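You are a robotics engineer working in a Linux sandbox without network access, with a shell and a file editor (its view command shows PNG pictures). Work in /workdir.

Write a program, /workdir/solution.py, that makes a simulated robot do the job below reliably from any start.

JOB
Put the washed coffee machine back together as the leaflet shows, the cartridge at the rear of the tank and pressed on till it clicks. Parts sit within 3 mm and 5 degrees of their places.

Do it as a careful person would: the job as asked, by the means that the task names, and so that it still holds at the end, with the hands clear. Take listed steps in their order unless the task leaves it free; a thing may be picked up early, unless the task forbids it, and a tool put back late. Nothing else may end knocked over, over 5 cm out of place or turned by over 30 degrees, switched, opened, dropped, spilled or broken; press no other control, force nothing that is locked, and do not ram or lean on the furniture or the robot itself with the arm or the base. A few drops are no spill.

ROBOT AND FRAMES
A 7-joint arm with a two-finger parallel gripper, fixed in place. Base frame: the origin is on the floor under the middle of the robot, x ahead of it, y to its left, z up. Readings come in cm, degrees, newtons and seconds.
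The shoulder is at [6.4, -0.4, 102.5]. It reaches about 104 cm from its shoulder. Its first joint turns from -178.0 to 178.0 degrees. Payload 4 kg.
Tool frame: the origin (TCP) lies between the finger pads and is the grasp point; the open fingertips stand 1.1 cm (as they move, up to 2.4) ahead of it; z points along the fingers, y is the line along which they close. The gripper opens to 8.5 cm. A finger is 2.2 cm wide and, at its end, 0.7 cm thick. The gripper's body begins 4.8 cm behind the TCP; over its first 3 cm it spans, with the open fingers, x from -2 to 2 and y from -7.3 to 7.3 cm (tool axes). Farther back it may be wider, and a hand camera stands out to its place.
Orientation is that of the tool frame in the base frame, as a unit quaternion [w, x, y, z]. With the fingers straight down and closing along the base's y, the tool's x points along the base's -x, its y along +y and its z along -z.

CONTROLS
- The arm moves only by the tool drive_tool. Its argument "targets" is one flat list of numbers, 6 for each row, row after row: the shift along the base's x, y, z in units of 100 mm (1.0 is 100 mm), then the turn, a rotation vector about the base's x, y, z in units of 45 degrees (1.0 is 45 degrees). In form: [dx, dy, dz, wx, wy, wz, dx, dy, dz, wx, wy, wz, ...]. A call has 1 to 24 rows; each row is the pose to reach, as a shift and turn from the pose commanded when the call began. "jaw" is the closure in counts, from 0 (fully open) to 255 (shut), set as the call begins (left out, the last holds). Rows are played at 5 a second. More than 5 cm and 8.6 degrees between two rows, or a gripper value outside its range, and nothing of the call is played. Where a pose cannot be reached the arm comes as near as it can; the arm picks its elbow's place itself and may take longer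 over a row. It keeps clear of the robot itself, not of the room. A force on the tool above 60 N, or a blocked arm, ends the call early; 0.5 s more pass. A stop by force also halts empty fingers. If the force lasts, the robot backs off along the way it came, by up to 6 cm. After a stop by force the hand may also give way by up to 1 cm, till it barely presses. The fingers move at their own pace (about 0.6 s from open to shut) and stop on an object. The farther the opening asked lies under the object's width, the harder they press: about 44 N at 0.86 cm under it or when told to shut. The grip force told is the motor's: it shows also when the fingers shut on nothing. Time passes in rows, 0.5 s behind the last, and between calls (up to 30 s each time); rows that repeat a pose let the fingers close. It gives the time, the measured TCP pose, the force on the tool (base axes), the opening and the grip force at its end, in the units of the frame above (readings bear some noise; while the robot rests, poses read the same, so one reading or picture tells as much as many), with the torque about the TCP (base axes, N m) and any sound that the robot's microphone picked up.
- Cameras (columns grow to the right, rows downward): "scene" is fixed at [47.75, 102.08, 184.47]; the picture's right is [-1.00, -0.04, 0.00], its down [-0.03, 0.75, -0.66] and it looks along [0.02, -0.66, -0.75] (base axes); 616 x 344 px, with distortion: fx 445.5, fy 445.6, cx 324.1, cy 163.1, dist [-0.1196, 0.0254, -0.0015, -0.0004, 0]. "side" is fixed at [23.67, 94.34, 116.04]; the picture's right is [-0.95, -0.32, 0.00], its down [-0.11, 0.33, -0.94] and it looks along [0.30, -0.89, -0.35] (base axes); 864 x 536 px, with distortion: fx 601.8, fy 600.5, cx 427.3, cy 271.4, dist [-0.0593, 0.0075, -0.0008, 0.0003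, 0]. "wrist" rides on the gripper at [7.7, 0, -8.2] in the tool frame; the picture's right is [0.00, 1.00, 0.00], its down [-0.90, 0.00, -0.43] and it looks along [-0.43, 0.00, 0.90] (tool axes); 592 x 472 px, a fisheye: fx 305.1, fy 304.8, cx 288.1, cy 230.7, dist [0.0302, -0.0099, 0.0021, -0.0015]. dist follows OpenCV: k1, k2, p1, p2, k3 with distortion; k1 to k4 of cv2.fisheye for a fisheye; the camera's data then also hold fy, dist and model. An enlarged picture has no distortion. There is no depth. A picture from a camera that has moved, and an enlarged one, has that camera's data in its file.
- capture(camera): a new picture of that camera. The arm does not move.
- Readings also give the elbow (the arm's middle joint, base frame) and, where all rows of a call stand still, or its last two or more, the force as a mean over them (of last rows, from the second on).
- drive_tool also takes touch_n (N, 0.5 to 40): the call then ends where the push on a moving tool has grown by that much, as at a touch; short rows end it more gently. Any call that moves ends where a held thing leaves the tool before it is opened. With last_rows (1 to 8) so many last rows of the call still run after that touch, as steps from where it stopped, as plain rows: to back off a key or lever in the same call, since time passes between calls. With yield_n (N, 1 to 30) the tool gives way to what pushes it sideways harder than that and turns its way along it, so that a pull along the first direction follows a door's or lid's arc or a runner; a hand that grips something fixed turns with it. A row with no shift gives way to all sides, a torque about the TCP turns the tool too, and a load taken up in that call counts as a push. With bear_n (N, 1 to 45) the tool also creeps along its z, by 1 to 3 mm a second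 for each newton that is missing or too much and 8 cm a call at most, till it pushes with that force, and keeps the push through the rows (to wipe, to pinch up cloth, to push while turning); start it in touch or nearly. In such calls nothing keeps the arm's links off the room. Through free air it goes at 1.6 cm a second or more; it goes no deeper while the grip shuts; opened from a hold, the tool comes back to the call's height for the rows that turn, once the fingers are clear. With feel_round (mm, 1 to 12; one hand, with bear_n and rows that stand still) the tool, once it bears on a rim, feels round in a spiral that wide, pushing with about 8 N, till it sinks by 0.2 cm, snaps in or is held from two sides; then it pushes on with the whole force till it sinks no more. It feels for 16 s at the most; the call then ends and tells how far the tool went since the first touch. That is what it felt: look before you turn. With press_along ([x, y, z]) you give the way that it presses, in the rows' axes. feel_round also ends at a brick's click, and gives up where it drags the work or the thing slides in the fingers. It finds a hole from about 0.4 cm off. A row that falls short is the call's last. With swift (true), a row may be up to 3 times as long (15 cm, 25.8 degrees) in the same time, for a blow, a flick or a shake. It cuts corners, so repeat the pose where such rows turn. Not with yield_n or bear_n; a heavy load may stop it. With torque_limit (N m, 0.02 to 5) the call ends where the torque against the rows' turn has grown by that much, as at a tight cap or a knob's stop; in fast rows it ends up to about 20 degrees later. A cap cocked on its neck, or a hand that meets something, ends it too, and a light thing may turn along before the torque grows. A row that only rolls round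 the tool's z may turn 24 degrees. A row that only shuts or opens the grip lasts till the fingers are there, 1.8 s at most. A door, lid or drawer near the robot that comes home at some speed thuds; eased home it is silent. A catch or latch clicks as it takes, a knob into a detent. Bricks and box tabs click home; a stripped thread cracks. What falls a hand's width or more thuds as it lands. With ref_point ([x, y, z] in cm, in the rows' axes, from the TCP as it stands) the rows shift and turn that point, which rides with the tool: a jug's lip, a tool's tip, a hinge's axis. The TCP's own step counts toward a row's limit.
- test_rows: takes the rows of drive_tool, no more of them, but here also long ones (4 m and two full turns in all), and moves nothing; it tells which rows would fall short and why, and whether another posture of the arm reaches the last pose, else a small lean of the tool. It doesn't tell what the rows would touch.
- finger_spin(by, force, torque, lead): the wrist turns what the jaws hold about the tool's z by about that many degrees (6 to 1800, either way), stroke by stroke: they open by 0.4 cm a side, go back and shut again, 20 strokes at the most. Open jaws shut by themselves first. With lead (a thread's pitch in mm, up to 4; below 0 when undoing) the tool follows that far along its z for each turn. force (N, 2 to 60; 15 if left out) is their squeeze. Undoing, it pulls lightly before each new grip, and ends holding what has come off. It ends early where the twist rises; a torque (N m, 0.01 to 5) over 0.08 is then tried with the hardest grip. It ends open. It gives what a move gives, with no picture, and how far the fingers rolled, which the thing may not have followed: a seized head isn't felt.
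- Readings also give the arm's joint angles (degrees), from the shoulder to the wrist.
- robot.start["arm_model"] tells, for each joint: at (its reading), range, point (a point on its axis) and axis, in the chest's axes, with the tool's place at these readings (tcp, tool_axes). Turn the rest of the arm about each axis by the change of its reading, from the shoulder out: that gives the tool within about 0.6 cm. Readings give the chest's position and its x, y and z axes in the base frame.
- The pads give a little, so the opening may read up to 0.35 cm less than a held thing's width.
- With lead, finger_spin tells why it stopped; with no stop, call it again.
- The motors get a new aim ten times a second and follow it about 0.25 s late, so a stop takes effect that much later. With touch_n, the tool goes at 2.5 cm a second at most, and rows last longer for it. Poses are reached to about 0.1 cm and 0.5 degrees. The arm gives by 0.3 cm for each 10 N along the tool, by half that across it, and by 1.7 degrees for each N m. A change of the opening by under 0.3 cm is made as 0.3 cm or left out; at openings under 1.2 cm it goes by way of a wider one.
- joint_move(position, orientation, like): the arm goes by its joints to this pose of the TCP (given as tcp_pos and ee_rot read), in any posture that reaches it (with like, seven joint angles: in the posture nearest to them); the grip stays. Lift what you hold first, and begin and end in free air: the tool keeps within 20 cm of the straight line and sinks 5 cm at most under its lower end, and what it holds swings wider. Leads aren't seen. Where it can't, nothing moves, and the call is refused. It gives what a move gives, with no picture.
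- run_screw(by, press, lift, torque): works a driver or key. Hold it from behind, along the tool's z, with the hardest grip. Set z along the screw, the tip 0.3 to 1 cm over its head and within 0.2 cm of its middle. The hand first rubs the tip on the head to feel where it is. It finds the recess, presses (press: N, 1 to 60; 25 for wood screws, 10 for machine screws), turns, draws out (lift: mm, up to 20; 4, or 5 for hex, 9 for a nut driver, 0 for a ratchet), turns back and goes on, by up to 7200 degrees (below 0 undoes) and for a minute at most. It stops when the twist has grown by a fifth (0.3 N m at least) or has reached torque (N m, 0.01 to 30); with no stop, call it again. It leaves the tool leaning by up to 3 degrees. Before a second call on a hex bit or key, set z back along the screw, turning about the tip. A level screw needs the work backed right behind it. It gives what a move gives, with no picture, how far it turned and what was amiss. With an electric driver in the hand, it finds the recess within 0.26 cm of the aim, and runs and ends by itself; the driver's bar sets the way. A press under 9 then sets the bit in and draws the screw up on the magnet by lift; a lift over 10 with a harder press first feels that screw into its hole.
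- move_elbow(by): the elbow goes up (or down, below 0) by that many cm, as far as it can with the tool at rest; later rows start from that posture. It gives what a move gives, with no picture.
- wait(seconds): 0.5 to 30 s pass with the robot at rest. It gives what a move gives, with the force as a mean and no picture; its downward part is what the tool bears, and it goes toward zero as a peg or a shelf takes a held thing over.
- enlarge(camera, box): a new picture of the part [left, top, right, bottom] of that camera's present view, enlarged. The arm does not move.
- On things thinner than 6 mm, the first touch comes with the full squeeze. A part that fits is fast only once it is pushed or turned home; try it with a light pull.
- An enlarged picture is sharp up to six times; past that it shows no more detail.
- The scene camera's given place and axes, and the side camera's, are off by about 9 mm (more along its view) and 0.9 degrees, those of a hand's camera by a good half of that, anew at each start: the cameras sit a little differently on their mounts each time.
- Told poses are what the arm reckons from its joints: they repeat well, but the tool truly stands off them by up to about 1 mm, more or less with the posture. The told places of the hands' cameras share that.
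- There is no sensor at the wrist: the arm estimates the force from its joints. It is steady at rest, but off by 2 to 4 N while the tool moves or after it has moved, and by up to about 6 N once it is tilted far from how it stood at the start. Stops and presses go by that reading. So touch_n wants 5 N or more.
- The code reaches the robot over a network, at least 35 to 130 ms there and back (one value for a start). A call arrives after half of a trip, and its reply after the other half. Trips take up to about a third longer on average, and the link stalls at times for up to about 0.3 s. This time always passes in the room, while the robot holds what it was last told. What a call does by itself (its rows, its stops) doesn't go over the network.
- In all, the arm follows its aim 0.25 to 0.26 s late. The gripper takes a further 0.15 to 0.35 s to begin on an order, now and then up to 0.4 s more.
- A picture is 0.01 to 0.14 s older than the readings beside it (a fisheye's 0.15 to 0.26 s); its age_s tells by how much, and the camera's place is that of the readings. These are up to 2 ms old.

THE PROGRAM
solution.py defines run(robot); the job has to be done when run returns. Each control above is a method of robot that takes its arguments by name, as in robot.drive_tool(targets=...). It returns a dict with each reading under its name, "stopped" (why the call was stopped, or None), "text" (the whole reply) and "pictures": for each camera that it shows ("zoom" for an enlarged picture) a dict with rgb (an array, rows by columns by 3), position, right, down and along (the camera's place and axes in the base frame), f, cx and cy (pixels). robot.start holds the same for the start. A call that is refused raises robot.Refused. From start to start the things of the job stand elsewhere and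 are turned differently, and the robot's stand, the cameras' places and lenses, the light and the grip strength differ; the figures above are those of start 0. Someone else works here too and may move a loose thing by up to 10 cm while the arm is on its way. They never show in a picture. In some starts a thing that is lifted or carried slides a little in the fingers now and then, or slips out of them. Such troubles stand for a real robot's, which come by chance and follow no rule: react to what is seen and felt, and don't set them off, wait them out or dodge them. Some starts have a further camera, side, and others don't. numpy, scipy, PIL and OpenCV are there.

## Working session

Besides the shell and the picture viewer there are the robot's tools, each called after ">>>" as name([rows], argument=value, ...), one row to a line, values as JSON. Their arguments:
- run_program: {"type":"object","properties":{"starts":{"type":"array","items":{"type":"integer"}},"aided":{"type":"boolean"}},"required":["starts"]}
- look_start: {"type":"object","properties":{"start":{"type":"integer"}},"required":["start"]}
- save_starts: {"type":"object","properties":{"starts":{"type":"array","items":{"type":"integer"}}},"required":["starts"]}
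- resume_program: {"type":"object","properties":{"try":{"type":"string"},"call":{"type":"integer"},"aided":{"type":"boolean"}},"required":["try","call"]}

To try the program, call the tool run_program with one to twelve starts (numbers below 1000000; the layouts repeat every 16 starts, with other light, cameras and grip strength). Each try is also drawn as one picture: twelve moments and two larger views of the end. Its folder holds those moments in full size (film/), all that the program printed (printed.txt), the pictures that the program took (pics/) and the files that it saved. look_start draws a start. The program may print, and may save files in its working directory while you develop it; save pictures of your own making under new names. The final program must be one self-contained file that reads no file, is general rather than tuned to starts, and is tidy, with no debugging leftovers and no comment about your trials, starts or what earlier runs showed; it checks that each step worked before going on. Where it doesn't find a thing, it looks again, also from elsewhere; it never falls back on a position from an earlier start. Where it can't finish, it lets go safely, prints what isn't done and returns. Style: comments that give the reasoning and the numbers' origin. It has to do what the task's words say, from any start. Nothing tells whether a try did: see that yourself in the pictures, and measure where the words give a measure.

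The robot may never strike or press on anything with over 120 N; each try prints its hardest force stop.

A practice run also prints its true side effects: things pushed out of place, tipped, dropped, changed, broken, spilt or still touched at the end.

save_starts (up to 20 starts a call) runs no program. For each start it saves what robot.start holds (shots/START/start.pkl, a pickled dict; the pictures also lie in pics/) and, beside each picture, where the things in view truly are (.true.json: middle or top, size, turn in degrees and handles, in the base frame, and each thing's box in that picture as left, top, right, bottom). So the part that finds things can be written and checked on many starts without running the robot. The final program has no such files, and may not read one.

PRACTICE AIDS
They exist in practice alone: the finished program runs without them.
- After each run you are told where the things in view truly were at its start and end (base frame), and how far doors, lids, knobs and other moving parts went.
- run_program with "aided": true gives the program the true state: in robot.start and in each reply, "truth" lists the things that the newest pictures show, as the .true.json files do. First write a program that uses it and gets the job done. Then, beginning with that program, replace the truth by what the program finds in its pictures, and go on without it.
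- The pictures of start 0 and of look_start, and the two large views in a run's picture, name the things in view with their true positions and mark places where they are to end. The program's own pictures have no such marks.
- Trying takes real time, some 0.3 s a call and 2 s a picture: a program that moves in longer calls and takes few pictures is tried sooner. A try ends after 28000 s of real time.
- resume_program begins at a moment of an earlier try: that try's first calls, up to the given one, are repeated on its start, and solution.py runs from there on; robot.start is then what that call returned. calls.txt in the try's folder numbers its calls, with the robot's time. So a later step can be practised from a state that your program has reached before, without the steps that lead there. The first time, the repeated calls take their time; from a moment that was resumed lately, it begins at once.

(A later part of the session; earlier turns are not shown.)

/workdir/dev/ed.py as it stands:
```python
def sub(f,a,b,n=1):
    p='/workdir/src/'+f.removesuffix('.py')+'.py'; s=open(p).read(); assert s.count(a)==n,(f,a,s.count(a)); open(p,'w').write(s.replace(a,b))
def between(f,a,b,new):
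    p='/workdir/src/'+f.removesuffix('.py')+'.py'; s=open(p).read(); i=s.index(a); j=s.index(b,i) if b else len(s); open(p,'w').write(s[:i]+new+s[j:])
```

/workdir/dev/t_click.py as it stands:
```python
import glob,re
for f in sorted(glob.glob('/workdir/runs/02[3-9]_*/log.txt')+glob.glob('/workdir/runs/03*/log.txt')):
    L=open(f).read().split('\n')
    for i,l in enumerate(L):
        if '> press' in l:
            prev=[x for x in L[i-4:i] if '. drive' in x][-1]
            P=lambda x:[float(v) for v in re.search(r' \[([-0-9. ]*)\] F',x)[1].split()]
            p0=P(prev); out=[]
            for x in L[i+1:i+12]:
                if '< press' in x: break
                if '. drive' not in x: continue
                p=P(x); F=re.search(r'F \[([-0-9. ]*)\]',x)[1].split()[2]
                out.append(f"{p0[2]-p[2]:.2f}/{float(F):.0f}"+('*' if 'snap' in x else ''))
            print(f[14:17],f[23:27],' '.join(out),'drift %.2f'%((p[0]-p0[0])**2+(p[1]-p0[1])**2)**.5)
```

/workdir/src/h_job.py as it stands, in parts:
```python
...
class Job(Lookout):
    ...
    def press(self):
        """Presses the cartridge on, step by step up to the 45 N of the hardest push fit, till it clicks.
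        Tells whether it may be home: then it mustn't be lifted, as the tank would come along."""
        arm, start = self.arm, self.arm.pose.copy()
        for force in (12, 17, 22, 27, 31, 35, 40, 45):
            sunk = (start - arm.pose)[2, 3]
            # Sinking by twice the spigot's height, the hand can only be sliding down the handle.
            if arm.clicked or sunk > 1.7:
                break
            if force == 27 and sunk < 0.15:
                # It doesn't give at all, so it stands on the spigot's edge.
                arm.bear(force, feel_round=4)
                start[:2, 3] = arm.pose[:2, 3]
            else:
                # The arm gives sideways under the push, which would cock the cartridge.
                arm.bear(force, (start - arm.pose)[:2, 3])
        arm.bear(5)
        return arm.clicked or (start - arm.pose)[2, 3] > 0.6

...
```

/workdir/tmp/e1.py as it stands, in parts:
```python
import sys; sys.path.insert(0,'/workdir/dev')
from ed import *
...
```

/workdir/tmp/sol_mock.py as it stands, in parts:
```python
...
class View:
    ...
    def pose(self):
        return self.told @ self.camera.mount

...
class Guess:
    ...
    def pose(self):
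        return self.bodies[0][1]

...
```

```bash
cd /workdir; sed -i "s#runs/03\*/#runs/03*/#" dev/t_click.py; python3 dev/t_click.py | grep "^031"; grep -A14 "> press" runs/031_start1142/log.txt | cut -c1-170
```

```text
031 1114 0.12/10 0.18/16 0.30/21 0.39/26 0.93/28* 0.93/8 drift 0.10
031 1116 0.12/10 0.20/16 0.34/20 0.82/25* 0.81/9 drift 0.05
031 1121 0.07/10 0.13/16 0.29/21 0.35/26 0.81/28* 0.81/9 drift 0.07
031 1123 0.09/10 0.13/16 0.28/21 0.38/26 0.86/28* 0.82/10 drift 0.10
031 1126 0.11/10 0.16/16 0.30/21 0.35/26 0.93/28* 0.92/9 drift 0.05
031 1135 0.02/10 0.04/16 0.05/21 0.61/8 1.15/21 1.36/33* 1.36/10 drift 0.36
031 1139 0.14/10 0.19/16 0.35/21 0.40/25 0.45/30 1.08/32* 1.05/11 drift 0.12
031 1142 0.14/10 0.17/16 0.32/20 0.37/26 0.93/28* 0.94/8 drift 0.10
[ 123  245.5]  > press
[ 124  247.7]   . drive 8 {'bear_n': 12, 'press_along': [0, 0, -1]} [64.48  1.72 94.62] F [-1.13 -0.56  9.62] w 1.28 q [ 1 42  0 64  0 74  1]  
[ 125  249.8]   . drive 8 {'bear_n': 17, 'press_along': [0, 0, -1]} [64.55  1.72 94.59] F [-2.03 -0.24 16.26] w 1.28 q [ 1 42  0 63  0 74  1]  
[ 126  252.0]   . drive 8 {'bear_n': 22, 'press_along': [0, 0, -1]} [64.57  1.69 94.44] F [-1.08 -0.32 20.46] w 1.28 q [ 1 42  0 64  0 73  1]  
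[ 127  254.2]   . drive 8 {'bear_n': 27, 'press_along': [0, 0, -1]} [64.57  1.69 94.39] F [-0.74 -0.44 26.2 ] w 1.28 q [ 1 42  0 64  0 73  1]  
[ 128  256.3]   . drive 8 {'bear_n': 31, 'press_along': [0, 0, -1]} [64.55  1.75 93.83] F [-1.48 -0.43 27.97] w 1.28 q [ 1 42  0 66  0 72  0]  [('heard', 'snap')]
[ 129  258.5]   . drive 8 {'bear_n': 5, 'press_along': [0, 0, -1]} [64.39  1.75 93.82] F [1.92 0.1  8.16] w 1.28 q [ 1 42  0 65  0 72  1]  
[ 129  258.5]  < press True (0.0s)
[ 129  258.5]  > straighten
[ 130  258.5]   view 130
[ 130  258.5]   > settle cartridge
[ 130  258.5]    fit cartridge sup 0.79 n 198 moved [-0.06 -0.04 -0.  ] [ 0.17 -0.61 -0.  ]
[ 130  258.5]    fit cartridge sup 0.79 n 198 moved [-0.06 -0.04 -0.  ] [ 0.18 -0.6  -0.  ]
[ 130  258.5]   < settle 0.7880150606398887 cartridge: d[ 0.04  0.01 -0.03] yaw 0.0 tilt 0.6/0 (0.1s)
[ 130  258.5]  > let_go
```

```bash
cd /workdir; n=$(grep -n "> press" runs/031_start1135/log.txt | head -1 | cut -d: -f1); sed -n "$((n-42)),$((n+30))p" runs/031_start1135/log.txt | grep -v " fit " | cut -c1-210
```

```text
[ 122  256.7]   . joint 0  [ 69.16  18.54 114.68] F [-1.1  0.5  1.6] w 1.27 q [  -2   52   -3   21  -39  103 -102]  
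[ 123  256.7]   view 123
[ 124  261.6]   . drive 5 {'touch_n': 12.0} [ 70.8   18.43 105.51] F [ 1.1  2.8 -0.4] w 1.27 q [ -1  52   1  38 -41  91 -90]  
[ 124  261.6]  > line_up cartridge
[ 125  261.6]   view 125
[ 125  261.6]   > refit_held
[ 125  261.6]   < refit_held True cartridge: d[ 0.04  0.13 -0.29] yaw 0.0 tilt 2.5/0 (0.0s)
[ 125  261.6]   > refit machine
[ 125  261.6]   < refit 0.14366752905892868 machine: d[ 0.04  0.01 -0.07] yaw 0.0 tilt 0.0/0 (0.1s)
[ 125  261.6]   > settle tank
[ 125  261.6]   < settle 0.8260918898852799 tank: d[ 0.02  0.04 -0.07] yaw -0.1 tilt 0.0/0 (0.1s)
[ 125  261.6]  < line_up None cartridge: d[ 0.04  0.13 -0.29] yaw 0.0 tilt 2.5/0; tank: d[ 0.02  0.04 -0.07] yaw -0.1 tilt 0.0/0 (0.2s)
[ 126  263.2]  . drive 3  [ 70.66  18.5  105.82] F [ 0.   1.7 -0.2] w 1.27 q [  0  51   2  36 -39  92 -92]  
[ 126  263.2]  > line_up cartridge
[ 127  263.2]   view 127
[ 127  263.2]   > refit_held
[ 127  263.2]   < refit_held True cartridge: d[ 0.09  0.17 -0.37] yaw 0.0 tilt 0.1/2 (0.0s)
[ 127  263.2]   > refit machine
[ 127  263.2]   < refit 0.0889941193542245 machine: d[ 0.04 -0.04 -0.07] yaw -0.1 tilt 0.0/0 (0.1s)
[ 127  263.2]   > settle tank
[ 127  263.2]   < settle 0.8445131418709585 tank: d[ 0.01  0.01 -0.07] yaw -0.2 tilt 0.0/0 (0.1s)
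[ 127  263.2]  < line_up None cartridge: d[ 0.09  0.17 -0.37] yaw 0.0 tilt 0.1/2; tank: d[ 0.01  0.01 -0.07] yaw -0.2 tilt 0.0/0 (0.2s)
[ 128  264.8]  . drive 3  [ 70.6   18.6  105.82] F [ 0.6  1.7 -1.1] w 1.27 q [  0  51   2  36 -39  92 -92]  
[ 128  264.8]  > lower cartridge
[ 129  270.3]   . drive 24 {'touch_n': 7.0} [70.61 18.52 99.99] F [ 0.2 -0.1 -1.3] w 1.27 q [  0  51   2  46 -39  84 -86]  
[ 130  274.7]   . drive 19 {'touch_n': 7.0} [70.68 18.57 95.6 ] F [1.9 0.6 0.7] w 1.27 q [  0  54   1  50 -39  79 -82]  
[ 131  276.7]   . drive 9 {'touch_n': 7.0} [70.67 18.52 95.59] F [0.8 1.7 0.1] w 1.27 q [  0  53   1  51 -40  79 -82] stopped in row 7: the force on the tool changed by as much as was asked; the commanded pose 
[ 131  276.7]  < lower 0 (0.0s)
[ 131  276.7]  > press
[ 132  278.9]   . drive 8 {'bear_n': 12, 'press_along': [0, 0, -1]} [70.7  18.53 95.57] F [-0.6   1.    9.92] w 1.27 q [  0  53   1  52 -40  78 -81]  
[ 133  281.1]   . drive 8 {'bear_n': 17, 'press_along': [0, 0, -1]} [70.7  18.52 95.55] F [-0.39  0.65 16.14] w 1.27 q [  0  53   1  52 -40  78 -81]  
[ 134  283.3]   . drive 8 {'bear_n': 22, 'press_along': [0, 0, -1]} [70.72 18.51 95.54] F [-0.7   0.11 21.1 ] w 1.27 q [  0  53   1  52 -40  78 -81]  
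[ 135  297.3]   . drive 8 {'bear_n': 27, 'press_along': [0, 0, -1], 'feel_round': 4} [70.69 19.1  94.98] F [0.1  0.97 7.69] w 1.27 q [  1  53   1  52 -39  76 -82] stopped in row 8: it sank and bears again, or i
[ 136  299.5]   . drive 8 {'bear_n': 31, 'press_along': [0, 0, -1]} [70.82 19.59 94.44] F [-3.14  2.38 20.61] w 1.32 q [  0  53   0  53 -40  75 -80]  
[ 137  301.8]   . drive 8 {'bear_n': 35, 'press_along': [0, 0, -1]} [70.77 18.95 94.23] F [-5.77  2.7  33.17] w 1.32 q [  0  53   0  54 -40  75 -79]  [('heard', 'snap')]
[ 138  304.0]   . drive 8 {'bear_n': 5, 'press_along': [0, 0, -1]} [70.72 18.88 94.23] F [-0.91  4.16 10.2 ] w 1.27 q [  0  53   0  54 -39  75 -80]  
[ 138  304.0]  < press True (0.0s)
[ 138  304.0]  > straighten
[ 139  305.4]   . drive 4 {'touch_n': 12.0} [70.62 18.74 94.22] F [1.9 6.  4. ] w 1.27 q [  0  53   0  54 -39  75 -80]  
[ 140  306.7]   . drive 3 {'touch_n': 12.0} [70.58 18.55 94.23] F [1.3 6.1 3.7] w 1.27 q [  0  53   0  54 -39  75 -80]  
[ 140  306.7]  > let_go
[ 141  309.1]   . drive 5 {'jaw': 195} [70.58 18.53 94.35] F [-0.17  2.56  0.78] w 2.04 q [  0  53   1  54 -39  76 -80]  
[ 142  311.0]   . drive 6  [70.47 16.26 96.16] F [-1.3  3.6 -2.5] w 2.04 q [ -2  52   1  52 -38  79 -80]  
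[ 142  311.0] < put cartridge: d[  0.08   0.21 -11.27] yaw 0.0 tilt 0.0/2; machine: d[ 0.04 -0.04 -0.07] yaw -0.1 tilt 0.0/0 (2.8s)
[ 142  311.0] > sits cartridge
[ 143  311.0]  view 143
[ 143  311.0]  > measure cartridge
[ 143  311.0]   > settle cartridge
[ 143  311.0]   < settle 0.7945264372347677 cartridge: d[ 0.07  0.14 -0.17] yaw 0.0 tilt 2.2/1 (0.0s)
[ 143  311.0]  < measure (np.float64(0.7945264372347677), np.True_) cartridge: d[ 0.07  0.14 -0.17] yaw 0.0 tilt 2.2/1 (0.1s)
[ 143  311.0]  > travel
[ 144  312.4]   . drive 2  [ 70.45  16.27 100.11] F [ 0.8  1.7 -1.5] w 2.04 q [ -2  50   1  48 -38  84 -84]  
[ 145  317.0]   . joint 0  [ 64.91  19.09 110.58] F [0.1 1.  0. ] w 2.04 q [18 36 -2 46  3 87 -9]  
[ 146  319.5]   . drive 5 {'jaw': 0} [ 64.92  19.09 110.53] F [ 0.21  1.11 -0.19] w 8.53 q [ 18  36  -2  46   3  87 -10]  
[ 147  320.5]   . drive 1 {'touch_n': 12.0} [ 64.82  19.06 110.53] F [1.2 0.8 0. ] w 8.53 q [ 18  35  -2  47   3  86 -10]  
```

```bash
cd /workdir/dev; cat > /tmp/e.py <<'E'
import sys; sys.path.insert(0,'/workdir/dev')
from ed import *
sub('h_job','''                start[:2, 3] = arm.pose[:2, 3]
''','')
sub('h_job','arm, start = self.arm, self.arm.pose.copy()','arm, start = self.arm, self.arm.pose')
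E
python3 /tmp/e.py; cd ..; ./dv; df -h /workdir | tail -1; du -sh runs
```

```text
2699 lines
/dev/vda        252G   19G   63G  24% /
17G	runs
```

>>> run_program(starts=[1128,1136,1137,1138,1140,1141,1144,1145,1146,1151], aided=true)

```text
start 1128: the program ran to its end; ended at 1073 s after 563 calls; force stops 0; side effects: none; picture: runs/032_start1128/film.png
truly, at the start (base frame, cm): coffee machine middle [61.1, 0.8, 82.5], turned -74.0 degrees; water tank middle [59.5, 23.9, 79.0], turned -176.0 degrees; riser pipe middle [44.8, 22.8, 80.2], turned -85.0 degrees; tank lid middle [75.7, 34.5, 75.2], turned -146.0 degrees; coffee jug middle [65.9, -22.6, 78.0], turned -94.0 degrees; jug lid middle [66.0, -35.0, 75.1], turned -90.0 degrees; mixing tube middle [45.4, 15.9, 78.6], turned -85.0 degrees; basket bracket middle [42.3, -3.2, 75.4], turned -91.0 degrees; filter basket middle [38.8, -26.5, 77.0], turned 29.0 degrees; mesh filter middle [61.4, -49.8, 76.3], turned 155.0 degrees; basket lid middle [53.0, -37.2, 75.8], turned -68.0 degrees; outlet arm middle [51.3, 44.0, 75.2], turned 120.0 degrees; coffee scoop middle [38.9, 39.9, 74.9], turned 151.0 degrees; filter cartridge middle [40.5, 33.2, 75.3], turned -104.0 degrees; drying block middle [45.4, 15.9, 75.6], turned -85.0 degrees
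truly, at the end (base frame, cm): coffee machine middle [61.1, 0.8, 82.5], turned -74.0 degrees; water tank middle [58.8, 8.9, 90.0], turned -74.0 degrees; riser pipe middle [58.8, 9.0, 91.2], turned -74.0 degrees; tank lid middle [58.8, 9.0, 95.6], turned 106.0 degrees; coffee jug middle [62.9, -5.9, 80.6], turned -75.0 degrees; jug lid middle [62.5, -4.1, 85.0], turned 47.0 degrees; mixing tube middle [62.5, -4.1, 82.8], turned 75.0 degrees; basket bracket middle [61.8, -1.7, 89.3], turned -74.0 degrees; filter basket middle [62.4, -3.9, 90.2], turned 106.0 degrees; mesh filter middle [62.4, -3.9, 90.0], turned -50.0 degrees; basket lid middle [62.5, -3.9, 94.5], turned 81.0 degrees; outlet arm middle [60.6, 2.6, 97.0], turned -74.0 degrees; coffee scoop middle [55.5, 1.5, 81.2], turned -75.0 degrees; filter cartridge middle [61.9, 9.8, 89.7], turned -157.0 degrees
[257] The jug lid doesn't sit well and is set right.
[495] Trying again: the outlet arm is not where it was.
[561] The coffee machine is together again.
[563] OFF: 
[563] calls 563 time 1072.8 cpu 114

start 1136: the program ran to its end; ended at 962 s after 490 calls; force stops 0; side effects: none; picture: runs/032_start1136/film.png
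truly, at the start (base frame, cm): coffee machine middle [64.1, 0.5, 82.5], turned -98.0 degrees; water tank middle [76.9, 21.0, 79.0], turned -115.0 degrees; riser pipe middle [48.5, 34.5, 80.2], turned -90.0 degrees; tank lid middle [66.4, 38.0, 75.2], turned -22.0 degrees; coffee jug middle [72.1, -21.5, 78.0], turned -87.0 degrees; jug lid middle [70.2, -44.0, 75.1], turned -160.0 degrees; mixing tube middle [48.5, 27.5, 78.6], turned -90.0 degrees; basket bracket middle [44.3, -12.1, 75.4], turned 141.0 degrees; filter basket middle [46.5, -34.7, 77.0], turned 117.0 degrees; mesh filter middle [60.3, -22.6, 76.3], turned 79.0 degrees; basket lid middle [59.0, -33.5, 75.8], turned -90.0 degrees; outlet arm middle [48.2, 7.6, 75.2], turned 88.0 degrees; coffee scoop middle [53.7, 46.4, 74.9], turned -43.0 degrees; filter cartridge middle [57.3, 23.6, 75.3], turned 75.0 degrees; drying block middle [48.5, 27.5, 75.6], turned -90.0 degrees
truly, at the end (base frame, cm): coffee machine middle [64.1, 0.5, 82.5], turned -98.0 degrees; water tank middle [65.3, 8.9, 90.0], turned -99.0 degrees; riser pipe middle [65.3, 8.9, 91.2], turned -98.0 degrees; tank lid middle [65.4, 8.9, 95.6], turned -99.0 degrees; coffee jug middle [63.1, -6.4, 80.6], turned -98.0 degrees; jug lid middle [63.3, -4.4, 85.0], turned -166.0 degrees; mixing tube middle [63.3, -4.5, 82.8], turned -98.0 degrees; basket bracket middle [63.7, -2.0, 89.3], turned -98.0 degrees; filter basket middle [63.3, -4.3, 90.2], turned -148.0 degrees; mesh filter middle [63.5, -4.3, 90.0], turned -79.0 degrees; basket lid middle [63.3, -4.4, 94.5], turned 21.0 degrees; outlet arm middle [64.3, 2.1, 97.0], turned -98.0 degrees; coffee scoop middle [59.3, 3.4, 81.3], turned -99.0 degrees; filter cartridge middle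 [68.4, 8.4, 89.7], turned 177.0 degrees
truly, parts that move: microwave start button slides from 0 (shut) to 2 (open) mm: -0 at the start, -0 to -0 on the way, -0 at the end
[488] The coffee machine is together again.
[490] OFF: 
[490] calls 490 time 961.7 cpu 102

start 1137: the program ran to its end; ended at 1151 s after 593 calls; force stops 0; side effects: none; picture: runs/032_start1137/film.png
truly, at the start (base frame, cm): coffee machine middle [68.8, 2.3, 82.5], turned -96.0 degrees; water tank middle [67.3, 22.6, 79.0], turned -90.0 degrees; riser pipe middle [53.5, 34.5, 80.2], turned -90.0 degrees; tank lid middle [81.0, 28.3, 75.2], turned 31.0 degrees; coffee jug middle [74.2, -25.2, 78.0], turned -87.0 degrees; jug lid middle [74.7, -41.6, 75.1], turned -76.0 degrees; mixing tube middle [53.5, 27.5, 78.6], turned -90.0 degrees; basket bracket middle [50.4, -11.5, 75.4], turned 165.0 degrees; filter basket middle [50.9, -25.0, 77.0], turned -78.0 degrees; mesh filter middle [63.7, -18.9, 76.3], turned -89.0 degrees; basket lid middle [55.7, -39.3, 75.8], turned 5.0 degrees; outlet arm middle [53.9, 4.6, 75.2], turned 107.0 degrees; coffee scoop middle [57.6, 35.6, 74.9], turned 17.0 degrees; filter cartridge middle [62.8, 41.8, 75.3], turned 93.0 degrees
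truly, at the end (base frame, cm): coffee machine middle [68.8, 2.3, 82.5], turned -96.0 degrees; water tank middle [69.7, 10.7, 90.0], turned -97.0 degrees; riser pipe middle [69.7, 10.7, 91.2], turned -126.0 degrees; tank lid middle [69.7, 10.7, 95.6], turned -97.0 degrees; coffee jug middle [67.9, -4.6, 80.6], turned -96.0 degrees; jug lid middle [68.2, -2.7, 85.0], turned 20.0 degrees; mixing tube middle [68.2, -2.7, 82.8], turned -96.0 degrees; basket bracket middle [68.5, -0.3, 89.3], turned -96.0 degrees; filter basket middle [68.3, -2.6, 90.2], turned -97.0 degrees; mesh filter middle [68.3, -2.6, 90.0], turned -64.0 degrees; basket lid middle [68.3, -2.6, 94.5], turned 133.0 degrees; outlet arm middle [69.0, 4.1, 97.0], turned -96.0 degrees; coffee scoop middle [63.8, 5.1, 81.2], turned -97.0 degrees; filter cartridge middle [72.9, 10.3, 89.8], turned 159.0 degrees
truly, parts that move: microwave start button slides from 0 (shut) to 2 (open) mm: -0 at the start, -0 to -0 on the way, -0 at the end
[188] Trying again: the tank lid is not where it was.
[591] The coffee machine is together again.
[593] OFF: 
[593] calls 593 time 1150.5 cpu 140

start 1138: the program ran to its end; ended at 979 s after 507 calls; force stops 0; side effects: none; picture: runs/032_start1138/film.png
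truly, at the start (base frame, cm): coffee machine middle [55.3, 1.0, 82.5], turned -75.0 degrees; water tank middle [75.4, 14.0, 79.0], turned -128.0 degrees; riser pipe middle [46.8, 35.7, 80.2], turned -102.0 degrees; tank lid middle [70.0, 25.4, 75.2], turned -94.0 degrees; coffee jug middle [60.9, -26.1, 78.0], turned -105.0 degrees; jug lid middle [63.7, -40.3, 75.1], turned -98.0 degrees; mixing tube middle [45.4, 28.8, 78.6], turned -102.0 degrees; basket bracket middle [38.0, -12.1, 75.4], turned -90.0 degrees; filter basket middle [36.0, -26.7, 77.0], turned 63.0 degrees; mesh filter middle [48.2, -21.9, 76.3], turned -85.0 degrees; basket lid middle [45.7, -44.0, 75.8], turned 172.0 degrees; outlet arm middle [37.3, 5.0, 75.2], turned 130.0 degrees; coffee scoop middle [33.7, 38.7, 74.9], turned 60.0 degrees; filter cartridge middle [52.8, 51.3, 75.3], turned -121.0 degrees; drying block middle [45.4, 28.8, 75.6], turned -102.0 degrees
truly, at the end (base frame, cm): coffee machine middle [55.3, 1.0, 82.5], turned -75.0 degrees; water tank middle [53.2, 9.3, 90.0], turned -75.0 degrees; riser pipe middle [53.2, 9.3, 91.2], turned -85.0 degrees; tank lid middle [53.2, 9.2, 95.6], turned -75.0 degrees; coffee jug middle [57.1, -5.7, 80.6], turned -75.0 degrees; jug lid middle [56.6, -3.7, 85.0], turned 49.0 degrees; mixing tube middle [56.6, -3.7, 82.8], turned 89.0 degrees; basket bracket middle [56.0, -1.5, 89.3], turned -75.0 degrees; filter basket middle [56.6, -3.8, 90.2], turned 141.0 degrees; mesh filter middle [56.6, -3.7, 90.0], turned 132.0 degrees; basket lid middle [56.7, -3.8, 94.5], turned -24.0 degrees; outlet arm middle [54.9, 2.8, 97.0], turned -75.0 degrees; coffee scoop middle [49.6, 1.8, 81.3], turned -76.0 degrees; filter cartridge middle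 [56.3, 10.1, 89.7], turned 7.0 degrees
truly, parts that move: microwave start button slides from 0 (shut) to 2 (open) mm: -0 at the start, -0 to -0 on the way, -0 at the end
[505] The coffee machine is together again.
[507] OFF: 
[507] calls 507 time 978.7 cpu 125

start 1140: the program ran to its end; ended at 1091 s after 569 calls; force stops 0; side effects: none; picture: runs/032_start1140/film.png
truly, at the start (base frame, cm): coffee machine middle [68.0, 15.1, 82.5], turned -95.0 degrees; water tank middle [66.5, 40.1, 79.0], turned -86.0 degrees; riser pipe middle [46.9, 47.5, 80.2], turned -95.0 degrees; tank lid middle [67.2, 52.3, 75.2], turned -22.0 degrees; coffee jug middle [71.0, -6.4, 78.0], turned -90.0 degrees; jug lid middle [72.2, -24.0, 75.1], turned 141.0 degrees; mixing tube middle [46.4, 40.5, 78.6], turned -95.0 degrees; basket bracket middle [48.0, 1.4, 75.4], turned -88.0 degrees; filter basket middle [46.2, -16.8, 77.0], turned -128.0 degrees; mesh filter middle [58.5, -6.0, 76.3], turned -103.0 degrees; basket lid middle [59.5, -18.1, 75.8], turned -81.0 degrees; outlet arm middle [50.1, 18.6, 75.2], turned -62.0 degrees; coffee scoop middle [51.0, 46.5, 75.0], turned -11.0 degrees; filter cartridge middle [49.6, 62.5, 75.3], turned 122.0 degrees; drying block middle [46.4, 40.5, 75.6], turned -95.0 degrees
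truly, at the end (base frame, cm): coffee machine middle [68.0, 15.1, 82.5], turned -95.0 degrees; water tank middle [68.7, 23.5, 90.0], turned -95.0 degrees; riser pipe middle [68.7, 23.5, 91.2], turned -125.0 degrees; tank lid middle [68.8, 23.6, 95.6], turned -95.0 degrees; coffee jug middle [67.4, 8.2, 80.6], turned -95.0 degrees; jug lid middle [67.5, 10.0, 85.0], turned 171.0 degrees; mixing tube middle [67.4, 10.1, 82.8], turned 61.0 degrees; basket bracket middle [67.8, 12.5, 89.3], turned -95.0 degrees; filter basket middle [67.6, 10.2, 90.2], turned -96.0 degrees; mesh filter middle [67.6, 10.1, 90.0], turned 52.0 degrees; basket lid middle [67.5, 10.2, 94.5], turned 18.0 degrees; outlet arm middle [68.1, 16.8, 97.0], turned -95.0 degrees; coffee scoop middle [62.9, 17.6, 81.3], turned -96.0 degrees; filter cartridge middle [71.9, 23.2, 89.8], turned 169.0 degrees
truly, parts that move: microwave start button slides from 0 (shut) to 2 (open) mm: -0 at the start, -0 to -0 on the way, -0 at the end
[288] Trying again: the tube has slipped out of the fingers.
[567] The coffee machine is together again.
[569] OFF: scoop [ 0.15 -0.1  -0.  ] yaw -1 tilt 3
[569] calls 569 time 1090.4 cpu 116

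start 1141: the program ran to its end; ended at 965 s after 519 calls; force stops 0; side effects: none; picture: runs/032_start1141/film.png
truly, at the start (base frame, cm): coffee machine middle [54.5, 1.5, 82.5], turned -90.0 degrees; water tank middle [61.8, 20.2, 79.0], turned 82.0 degrees; riser pipe middle [36.3, 34.7, 80.2], turned -93.0 degrees; tank lid middle [68.9, 32.4, 75.2], turned 2.0 degrees; coffee jug middle [62.4, -20.2, 78.0], turned -93.0 degrees; jug lid middle [62.5, -33.7, 75.1], turned -101.0 degrees; mixing tube middle [36.0, 27.8, 78.6], turned -93.0 degrees; basket bracket middle [41.3, -12.5, 75.4], turned -87.0 degrees; filter basket middle [37.2, -38.5, 77.0], turned 12.0 degrees; mesh filter middle [67.1, -47.3, 76.3], turned -128.0 degrees; basket lid middle [49.9, -28.6, 75.8], turned -77.0 degrees; outlet arm middle [37.9, 6.5, 75.2], turned -15.0 degrees; coffee scoop middle [66.6, 3.0, 74.9], turned 23.0 degrees; filter cartridge middle [46.9, 23.0, 75.3], turned 79.0 degrees; drying block middle [36.0, 27.8, 75.6], turned -93.0 degrees
truly, at the end (base frame, cm): coffee machine middle [54.5, 1.4, 82.5], turned -89.0 degrees; water tank middle [54.4, 9.9, 90.0], turned -89.0 degrees; riser pipe middle [54.4, 10.0, 91.2], turned -88.0 degrees; tank lid middle [54.4, 10.0, 95.6], turned -88.0 degrees; coffee jug middle [54.7, -5.5, 80.6], turned -89.0 degrees; jug lid middle [54.6, -3.5, 85.0], turned -86.0 degrees; mixing tube middle [54.6, -3.6, 82.8], turned 106.0 degrees; basket bracket middle [54.6, -1.1, 89.3], turned -89.0 degrees; filter basket middle [54.6, -3.5, 90.2], turned 119.0 degrees; mesh filter middle [54.5, -3.5, 90.0], turned -4.0 degrees; basket lid middle [54.6, -3.5, 94.5], turned 43.0 degrees; outlet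 arm middle [54.5, 3.2, 97.0], turned -89.0 degrees; coffee scoop middle [49.3, 3.5, 81.2], turned -88.0 degrees; filter cartridge middle [57.6, 10.0, 89.7], turned -173.0 degrees
truly, parts that move: microwave start button slides from 0 (shut) to 2 (open) mm: -0 at the start, -0 to -0 on the way, -0 at the end
[517] The coffee machine is together again.
[519] OFF: 
[519] calls 519 time 964.7 cpu 115

start 1144: the program ran to its end; ended at 967 s after 498 calls; force stops 0; side effects: none; picture: runs/032_start1144/film.png
truly, at the start (base frame, cm): coffee machine middle [61.1, 0.8, 82.5], turned -74.0 degrees; water tank middle [59.5, 23.9, 79.0], turned -176.0 degrees; riser pipe middle [44.8, 22.8, 80.2], turned -85.0 degrees; tank lid middle [75.7, 34.5, 75.2], turned -146.0 degrees; coffee jug middle [65.9, -22.5, 78.0], turned -94.0 degrees; jug lid middle [66.0, -35.0, 75.1], turned -90.0 degrees; mixing tube middle [45.4, 15.9, 78.6], turned -85.0 degrees; basket bracket middle [42.3, -3.2, 75.4], turned -91.0 degrees; filter basket middle [38.8, -26.5, 77.0], turned 29.0 degrees; mesh filter middle [61.4, -49.7, 76.3], turned 155.0 degrees; basket lid middle [53.1, -37.1, 75.8], turned -68.0 degrees; outlet arm middle [51.2, 44.0, 75.2], turned 120.0 degrees; coffee scoop middle [38.9, 39.9, 74.9], turned 151.0 degrees; filter cartridge middle [40.4, 33.2, 75.3], turned -104.0 degrees
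truly, at the end (base frame, cm): coffee machine middle [61.1, 0.8, 82.5], turned -74.0 degrees; water tank middle [58.7, 9.0, 90.0], turned -74.0 degrees; riser pipe middle [58.8, 9.0, 91.2], turned -74.0 degrees; tank lid middle [58.8, 9.1, 95.6], turned -74.0 degrees; coffee jug middle [63.0, -5.9, 80.6], turned -74.0 degrees; jug lid middle [62.4, -4.0, 85.0], turned -89.0 degrees; mixing tube middle [62.4, -4.0, 82.8], turned 106.0 degrees; basket bracket middle [61.8, -1.7, 89.3], turned -74.0 degrees; filter basket middle [62.4, -3.9, 90.2], turned 107.0 degrees; mesh filter middle [62.5, -3.9, 90.0], turned -51.0 degrees; basket lid middle [62.5, -3.9, 94.5], turned 83.0 degrees; outlet arm middle [60.7, 2.5, 97.0], turned -74.0 degrees; coffee scoop middle [55.5, 1.5, 81.2], turned -73.0 degrees; filter cartridge middle [61.9, 9.9, 89.8], turned 26.0 degrees
truly, parts that move: microwave start button slides from 0 (shut) to 2 (open) mm: -0 at the start, -0 to -0 on the way, -0 at the end
[496] The coffee machine is together again.
[498] OFF: 
[498] calls 498 time 967.0 cpu 103

start 1145: the program ran to its end; ended at 1099 s after 559 calls; force stops 0; side effects: none; picture: runs/032_start1145/film.png
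truly, at the start (base frame, cm): coffee machine middle [64.0, 2.1, 82.5], turned -80.0 degrees; water tank middle [63.4, 24.7, 79.0], turned 97.0 degrees; riser pipe middle [51.1, 34.0, 80.2], turned -89.0 degrees; tank lid middle [62.8, 35.5, 75.2], turned -61.0 degrees; coffee jug middle [72.3, -24.5, 78.0], turned 74.0 degrees; jug lid middle [52.4, -46.1, 75.1], turned -46.0 degrees; mixing tube middle [51.2, 27.0, 78.6], turned -89.0 degrees; basket bracket middle [47.6, -12.8, 75.4], turned -91.0 degrees; filter basket middle [46.1, -28.9, 77.0], turned -10.0 degrees; mesh filter middle [48.2, 7.4, 76.3], turned 147.0 degrees; basket lid middle [59.3, -30.9, 75.8], turned 94.0 degrees; outlet arm middle [42.8, 36.7, 75.2], turned 92.0 degrees; coffee scoop middle [76.3, 25.1, 74.9], turned 96.0 degrees; filter cartridge middle [61.1, 47.0, 75.3], turned -154.0 degrees
truly, at the end (base frame, cm): coffee machine middle [64.0, 2.1, 82.5], turned -80.0 degrees; water tank middle [62.5, 10.5, 90.0], turned -80.0 degrees; riser pipe middle [62.5, 10.5, 91.2], turned -80.0 degrees; tank lid middle [62.5, 10.5, 95.6], turned -80.0 degrees; coffee jug middle [65.3, -4.8, 80.6], turned -79.0 degrees; jug lid middle [64.9, -2.8, 85.0], turned -5.0 degrees; mixing tube middle [64.9, -2.8, 82.8], turned 100.0 degrees; basket bracket middle [64.4, -0.4, 89.3], turned -80.0 degrees; filter basket middle [64.9, -2.9, 90.2], turned -29.0 degrees; mesh filter middle [65.0, -3.0, 90.0], turned -16.0 degrees; basket lid middle [64.9, -2.9, 94.5], turned -132.0 degrees; outlet arm middle [63.6, 3.7, 97.0], turned -80.0 degrees; coffee scoop middle [58.5, 3.3, 81.2], turned -79.0 degrees; filter cartridge middle [65.6, 11.0, 89.7], turned -85.0 degrees
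truly, parts that move: microwave start button slides from 0 (shut) to 2 (open) mm: -0 at the start, -0 to -0 on the way, -0 at the end
[84] Trying again: the cartridge has slipped out of the fingers.
[557] The coffee machine is together again.
[559] OFF: mesh [ 0.2   0.1  -0.03] yaw 0 tilt 1
[559] calls 559 time 1098.7 cpu 136

start 1146: the program ran to its end; ended at 407 s after 231 calls; force stops 0; side effects: none; picture: runs/032_start1146/film.png
truly, at the start (base frame, cm): coffee machine middle [59.4, -6.3, 82.5], turned -92.0 degrees; water tank middle [59.0, 15.4, 79.0], turned -98.0 degrees; riser pipe middle [42.6, 33.8, 80.2], turned -98.0 degrees; tank lid middle [72.1, 31.0, 75.2], turned 95.0 degrees; coffee jug middle [63.6, -32.6, 78.0], turned -172.0 degrees; jug lid middle [66.9, -45.8, 75.1], turned -67.0 degrees; mixing tube middle [41.7, 26.9, 78.6], turned -98.0 degrees; basket bracket middle [40.5, -17.8, 75.4], turned -147.0 degrees; filter basket middle [44.6, -32.5, 77.0], turned -70.0 degrees; mesh filter middle [42.3, 1.2, 76.3], turned -84.0 degrees; basket lid middle [52.9, -45.1, 75.8], turned -96.0 degrees; outlet arm middle [75.8, 15.7, 75.2], turned 81.0 degrees; coffee scoop middle [49.8, 13.2, 74.9], turned -3.0 degrees; filter cartridge middle [65.9, 40.6, 75.3], turned -52.0 degrees; drying block middle [41.7, 26.9, 75.6], turned -98.0 degrees
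truly, at the end (base frame, cm): 
truly, parts that move: microwave start button slides from 0 (shut) to 2 (open) mm: -0 at the start, -0 to -0 on the way, -0 at the end
[40] Trying again: the tank is not where it was.
[144] Trying again: the tank is not where it was.
[157] Trying again: the tank is not where it was.
[163] Trying again: the tank is not where it was.
[176] Trying again: the tank is not where it was.
[182] Trying again: the tank is not where it was.
[188] Trying again: the tank is not where it was.
[213] Trying again: the fingers shut to 6.3 cm on the tank, not to 5.8.
[228] Trying again: the tank is not where it was.
[228] Stopping: trying again is of no use.
[229] Not done: tank, cartridge, pipe, tank lid, jug, jug lid, tube, bracket, basket, mesh, basket lid, scoop, outlet arm.
[231] OFF: tank [-14.42   0.1   -9.3 ] yaw 137 tilt 179; cartridge [-38.6    1.66 -14.4 ] yaw 0 tilt 90; pipe [-30.99 -18.19 -11.  ] yaw 0 tilt 0; tank lid [-29.22  11.39 -20.47] yaw 7 tilt 0; jug [19.3   5.12 -2.63] yaw -80 tilt 0; jug lid [34.21  8.87 -9.9 ] yaw 0 tilt 0; tube [-37.56 -18.85  -4.2 ] yaw 0 tilt 0; bracket [  9.56 -18.49 -13.99] yaw -55 tilt 0; basket [ 21.7  -13.88 -13.27] yaw 0 tilt 0; mesh [-11.9  -17.35 -13.73] yaw 0 tilt 0; basket lid [ 34.05  -5.14 -18.73] yaw 0 tilt 0; scoop [-16.95  -5.07  -6.4 ] yaw 89 tilt 90; outlet arm [-20.81  15.62 -21.9 ] yaw 173 tilt 0
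[231] calls 231 time 406.4 cpu 64

start 1151: the program ran to its end; ended at 1197 s after 572 calls; force stops 0; side effects: none; picture: runs/032_start1151/film.png
truly, at the start (base frame, cm): coffee machine middle [79.1, 17.0, 82.5], turned -1.0 degrees; water tank middle [65.7, 32.5, 79.0], turned -149.0 degrees; riser pipe middle [50.7, 38.3, 80.2], turned -95.0 degrees; tank lid middle [71.3, 50.3, 75.2], turned -40.0 degrees; coffee jug middle [70.8, -20.9, 78.0], turned -67.0 degrees; jug lid middle [74.4, -40.6, 75.1], turned -56.0 degrees; mixing tube middle [50.1, 31.3, 78.6], turned -95.0 degrees; basket bracket middle [65.5, -0.7, 75.4], turned 20.0 degrees; filter basket middle [43.8, -12.1, 77.0], turned 35.0 degrees; mesh filter middle [57.5, -15.0, 76.3], turned -103.0 degrees; basket lid middle [52.7, -38.3, 75.8], turned 56.0 degrees; outlet arm middle [53.5, 8.3, 75.2], turned -98.0 degrees; coffee scoop middle [40.4, 20.0, 74.9], turned -49.0 degrees; filter cartridge middle [56.1, 51.5, 75.3], turned 101.0 degrees; drying block middle [50.1, 31.3, 75.6], turned -95.0 degrees
truly, at the end (base frame, cm): coffee machine middle [79.1, 17.0, 82.5], turned -1.0 degrees; water tank middle [70.7, 17.1, 90.0], turned -1.0 degrees; riser pipe middle [70.8, 17.0, 91.2], turned 179.0 degrees; tank lid middle [70.8, 17.0, 95.6], turned -1.0 degrees; coffee jug middle [86.0, 16.8, 80.6], turned -1.0 degrees; jug lid middle [84.1, 16.9, 85.0], turned 47.0 degrees; mixing tube middle [84.1, 16.9, 82.8], turned -62.0 degrees; basket bracket middle [81.7, 16.9, 89.3], turned -1.0 degrees; filter basket middle [84.2, 16.8, 90.2], turned -10.0 degrees; mesh filter middle [84.3, 16.9, 90.0], turned -13.0 degrees; basket lid middle [84.3, 16.7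, 94.5], turned 174.0 degrees; outlet arm middle [77.7, 16.8, 97.0], turned -1.0 degrees; coffee scoop middle [76.8, 11.8, 81.2], turned -2.0 degrees; filter cartridge middle [70.8, 20.3, 89.8], turned -52.0 degrees
truly, parts that move: microwave start button slides from 0 (shut) to 2 (open) mm: -0 at the start, -0 to -0 on the way, -0 at the end
[570] The coffee machine is together again.
[572] OFF: pipe [ 0.2  -0.14  0.  ] yaw 0 tilt 1; tank lid [ 0.2  -0.14 -0.07] yaw 0 tilt 0; basket lid [ 0.25 -0.21 -0.03] yaw 0 tilt 2; outlet arm [ 0.35 -0.22 -0.1 ] yaw 0 tilt 1
[572] calls 572 time 1197.0 cpu 153
```

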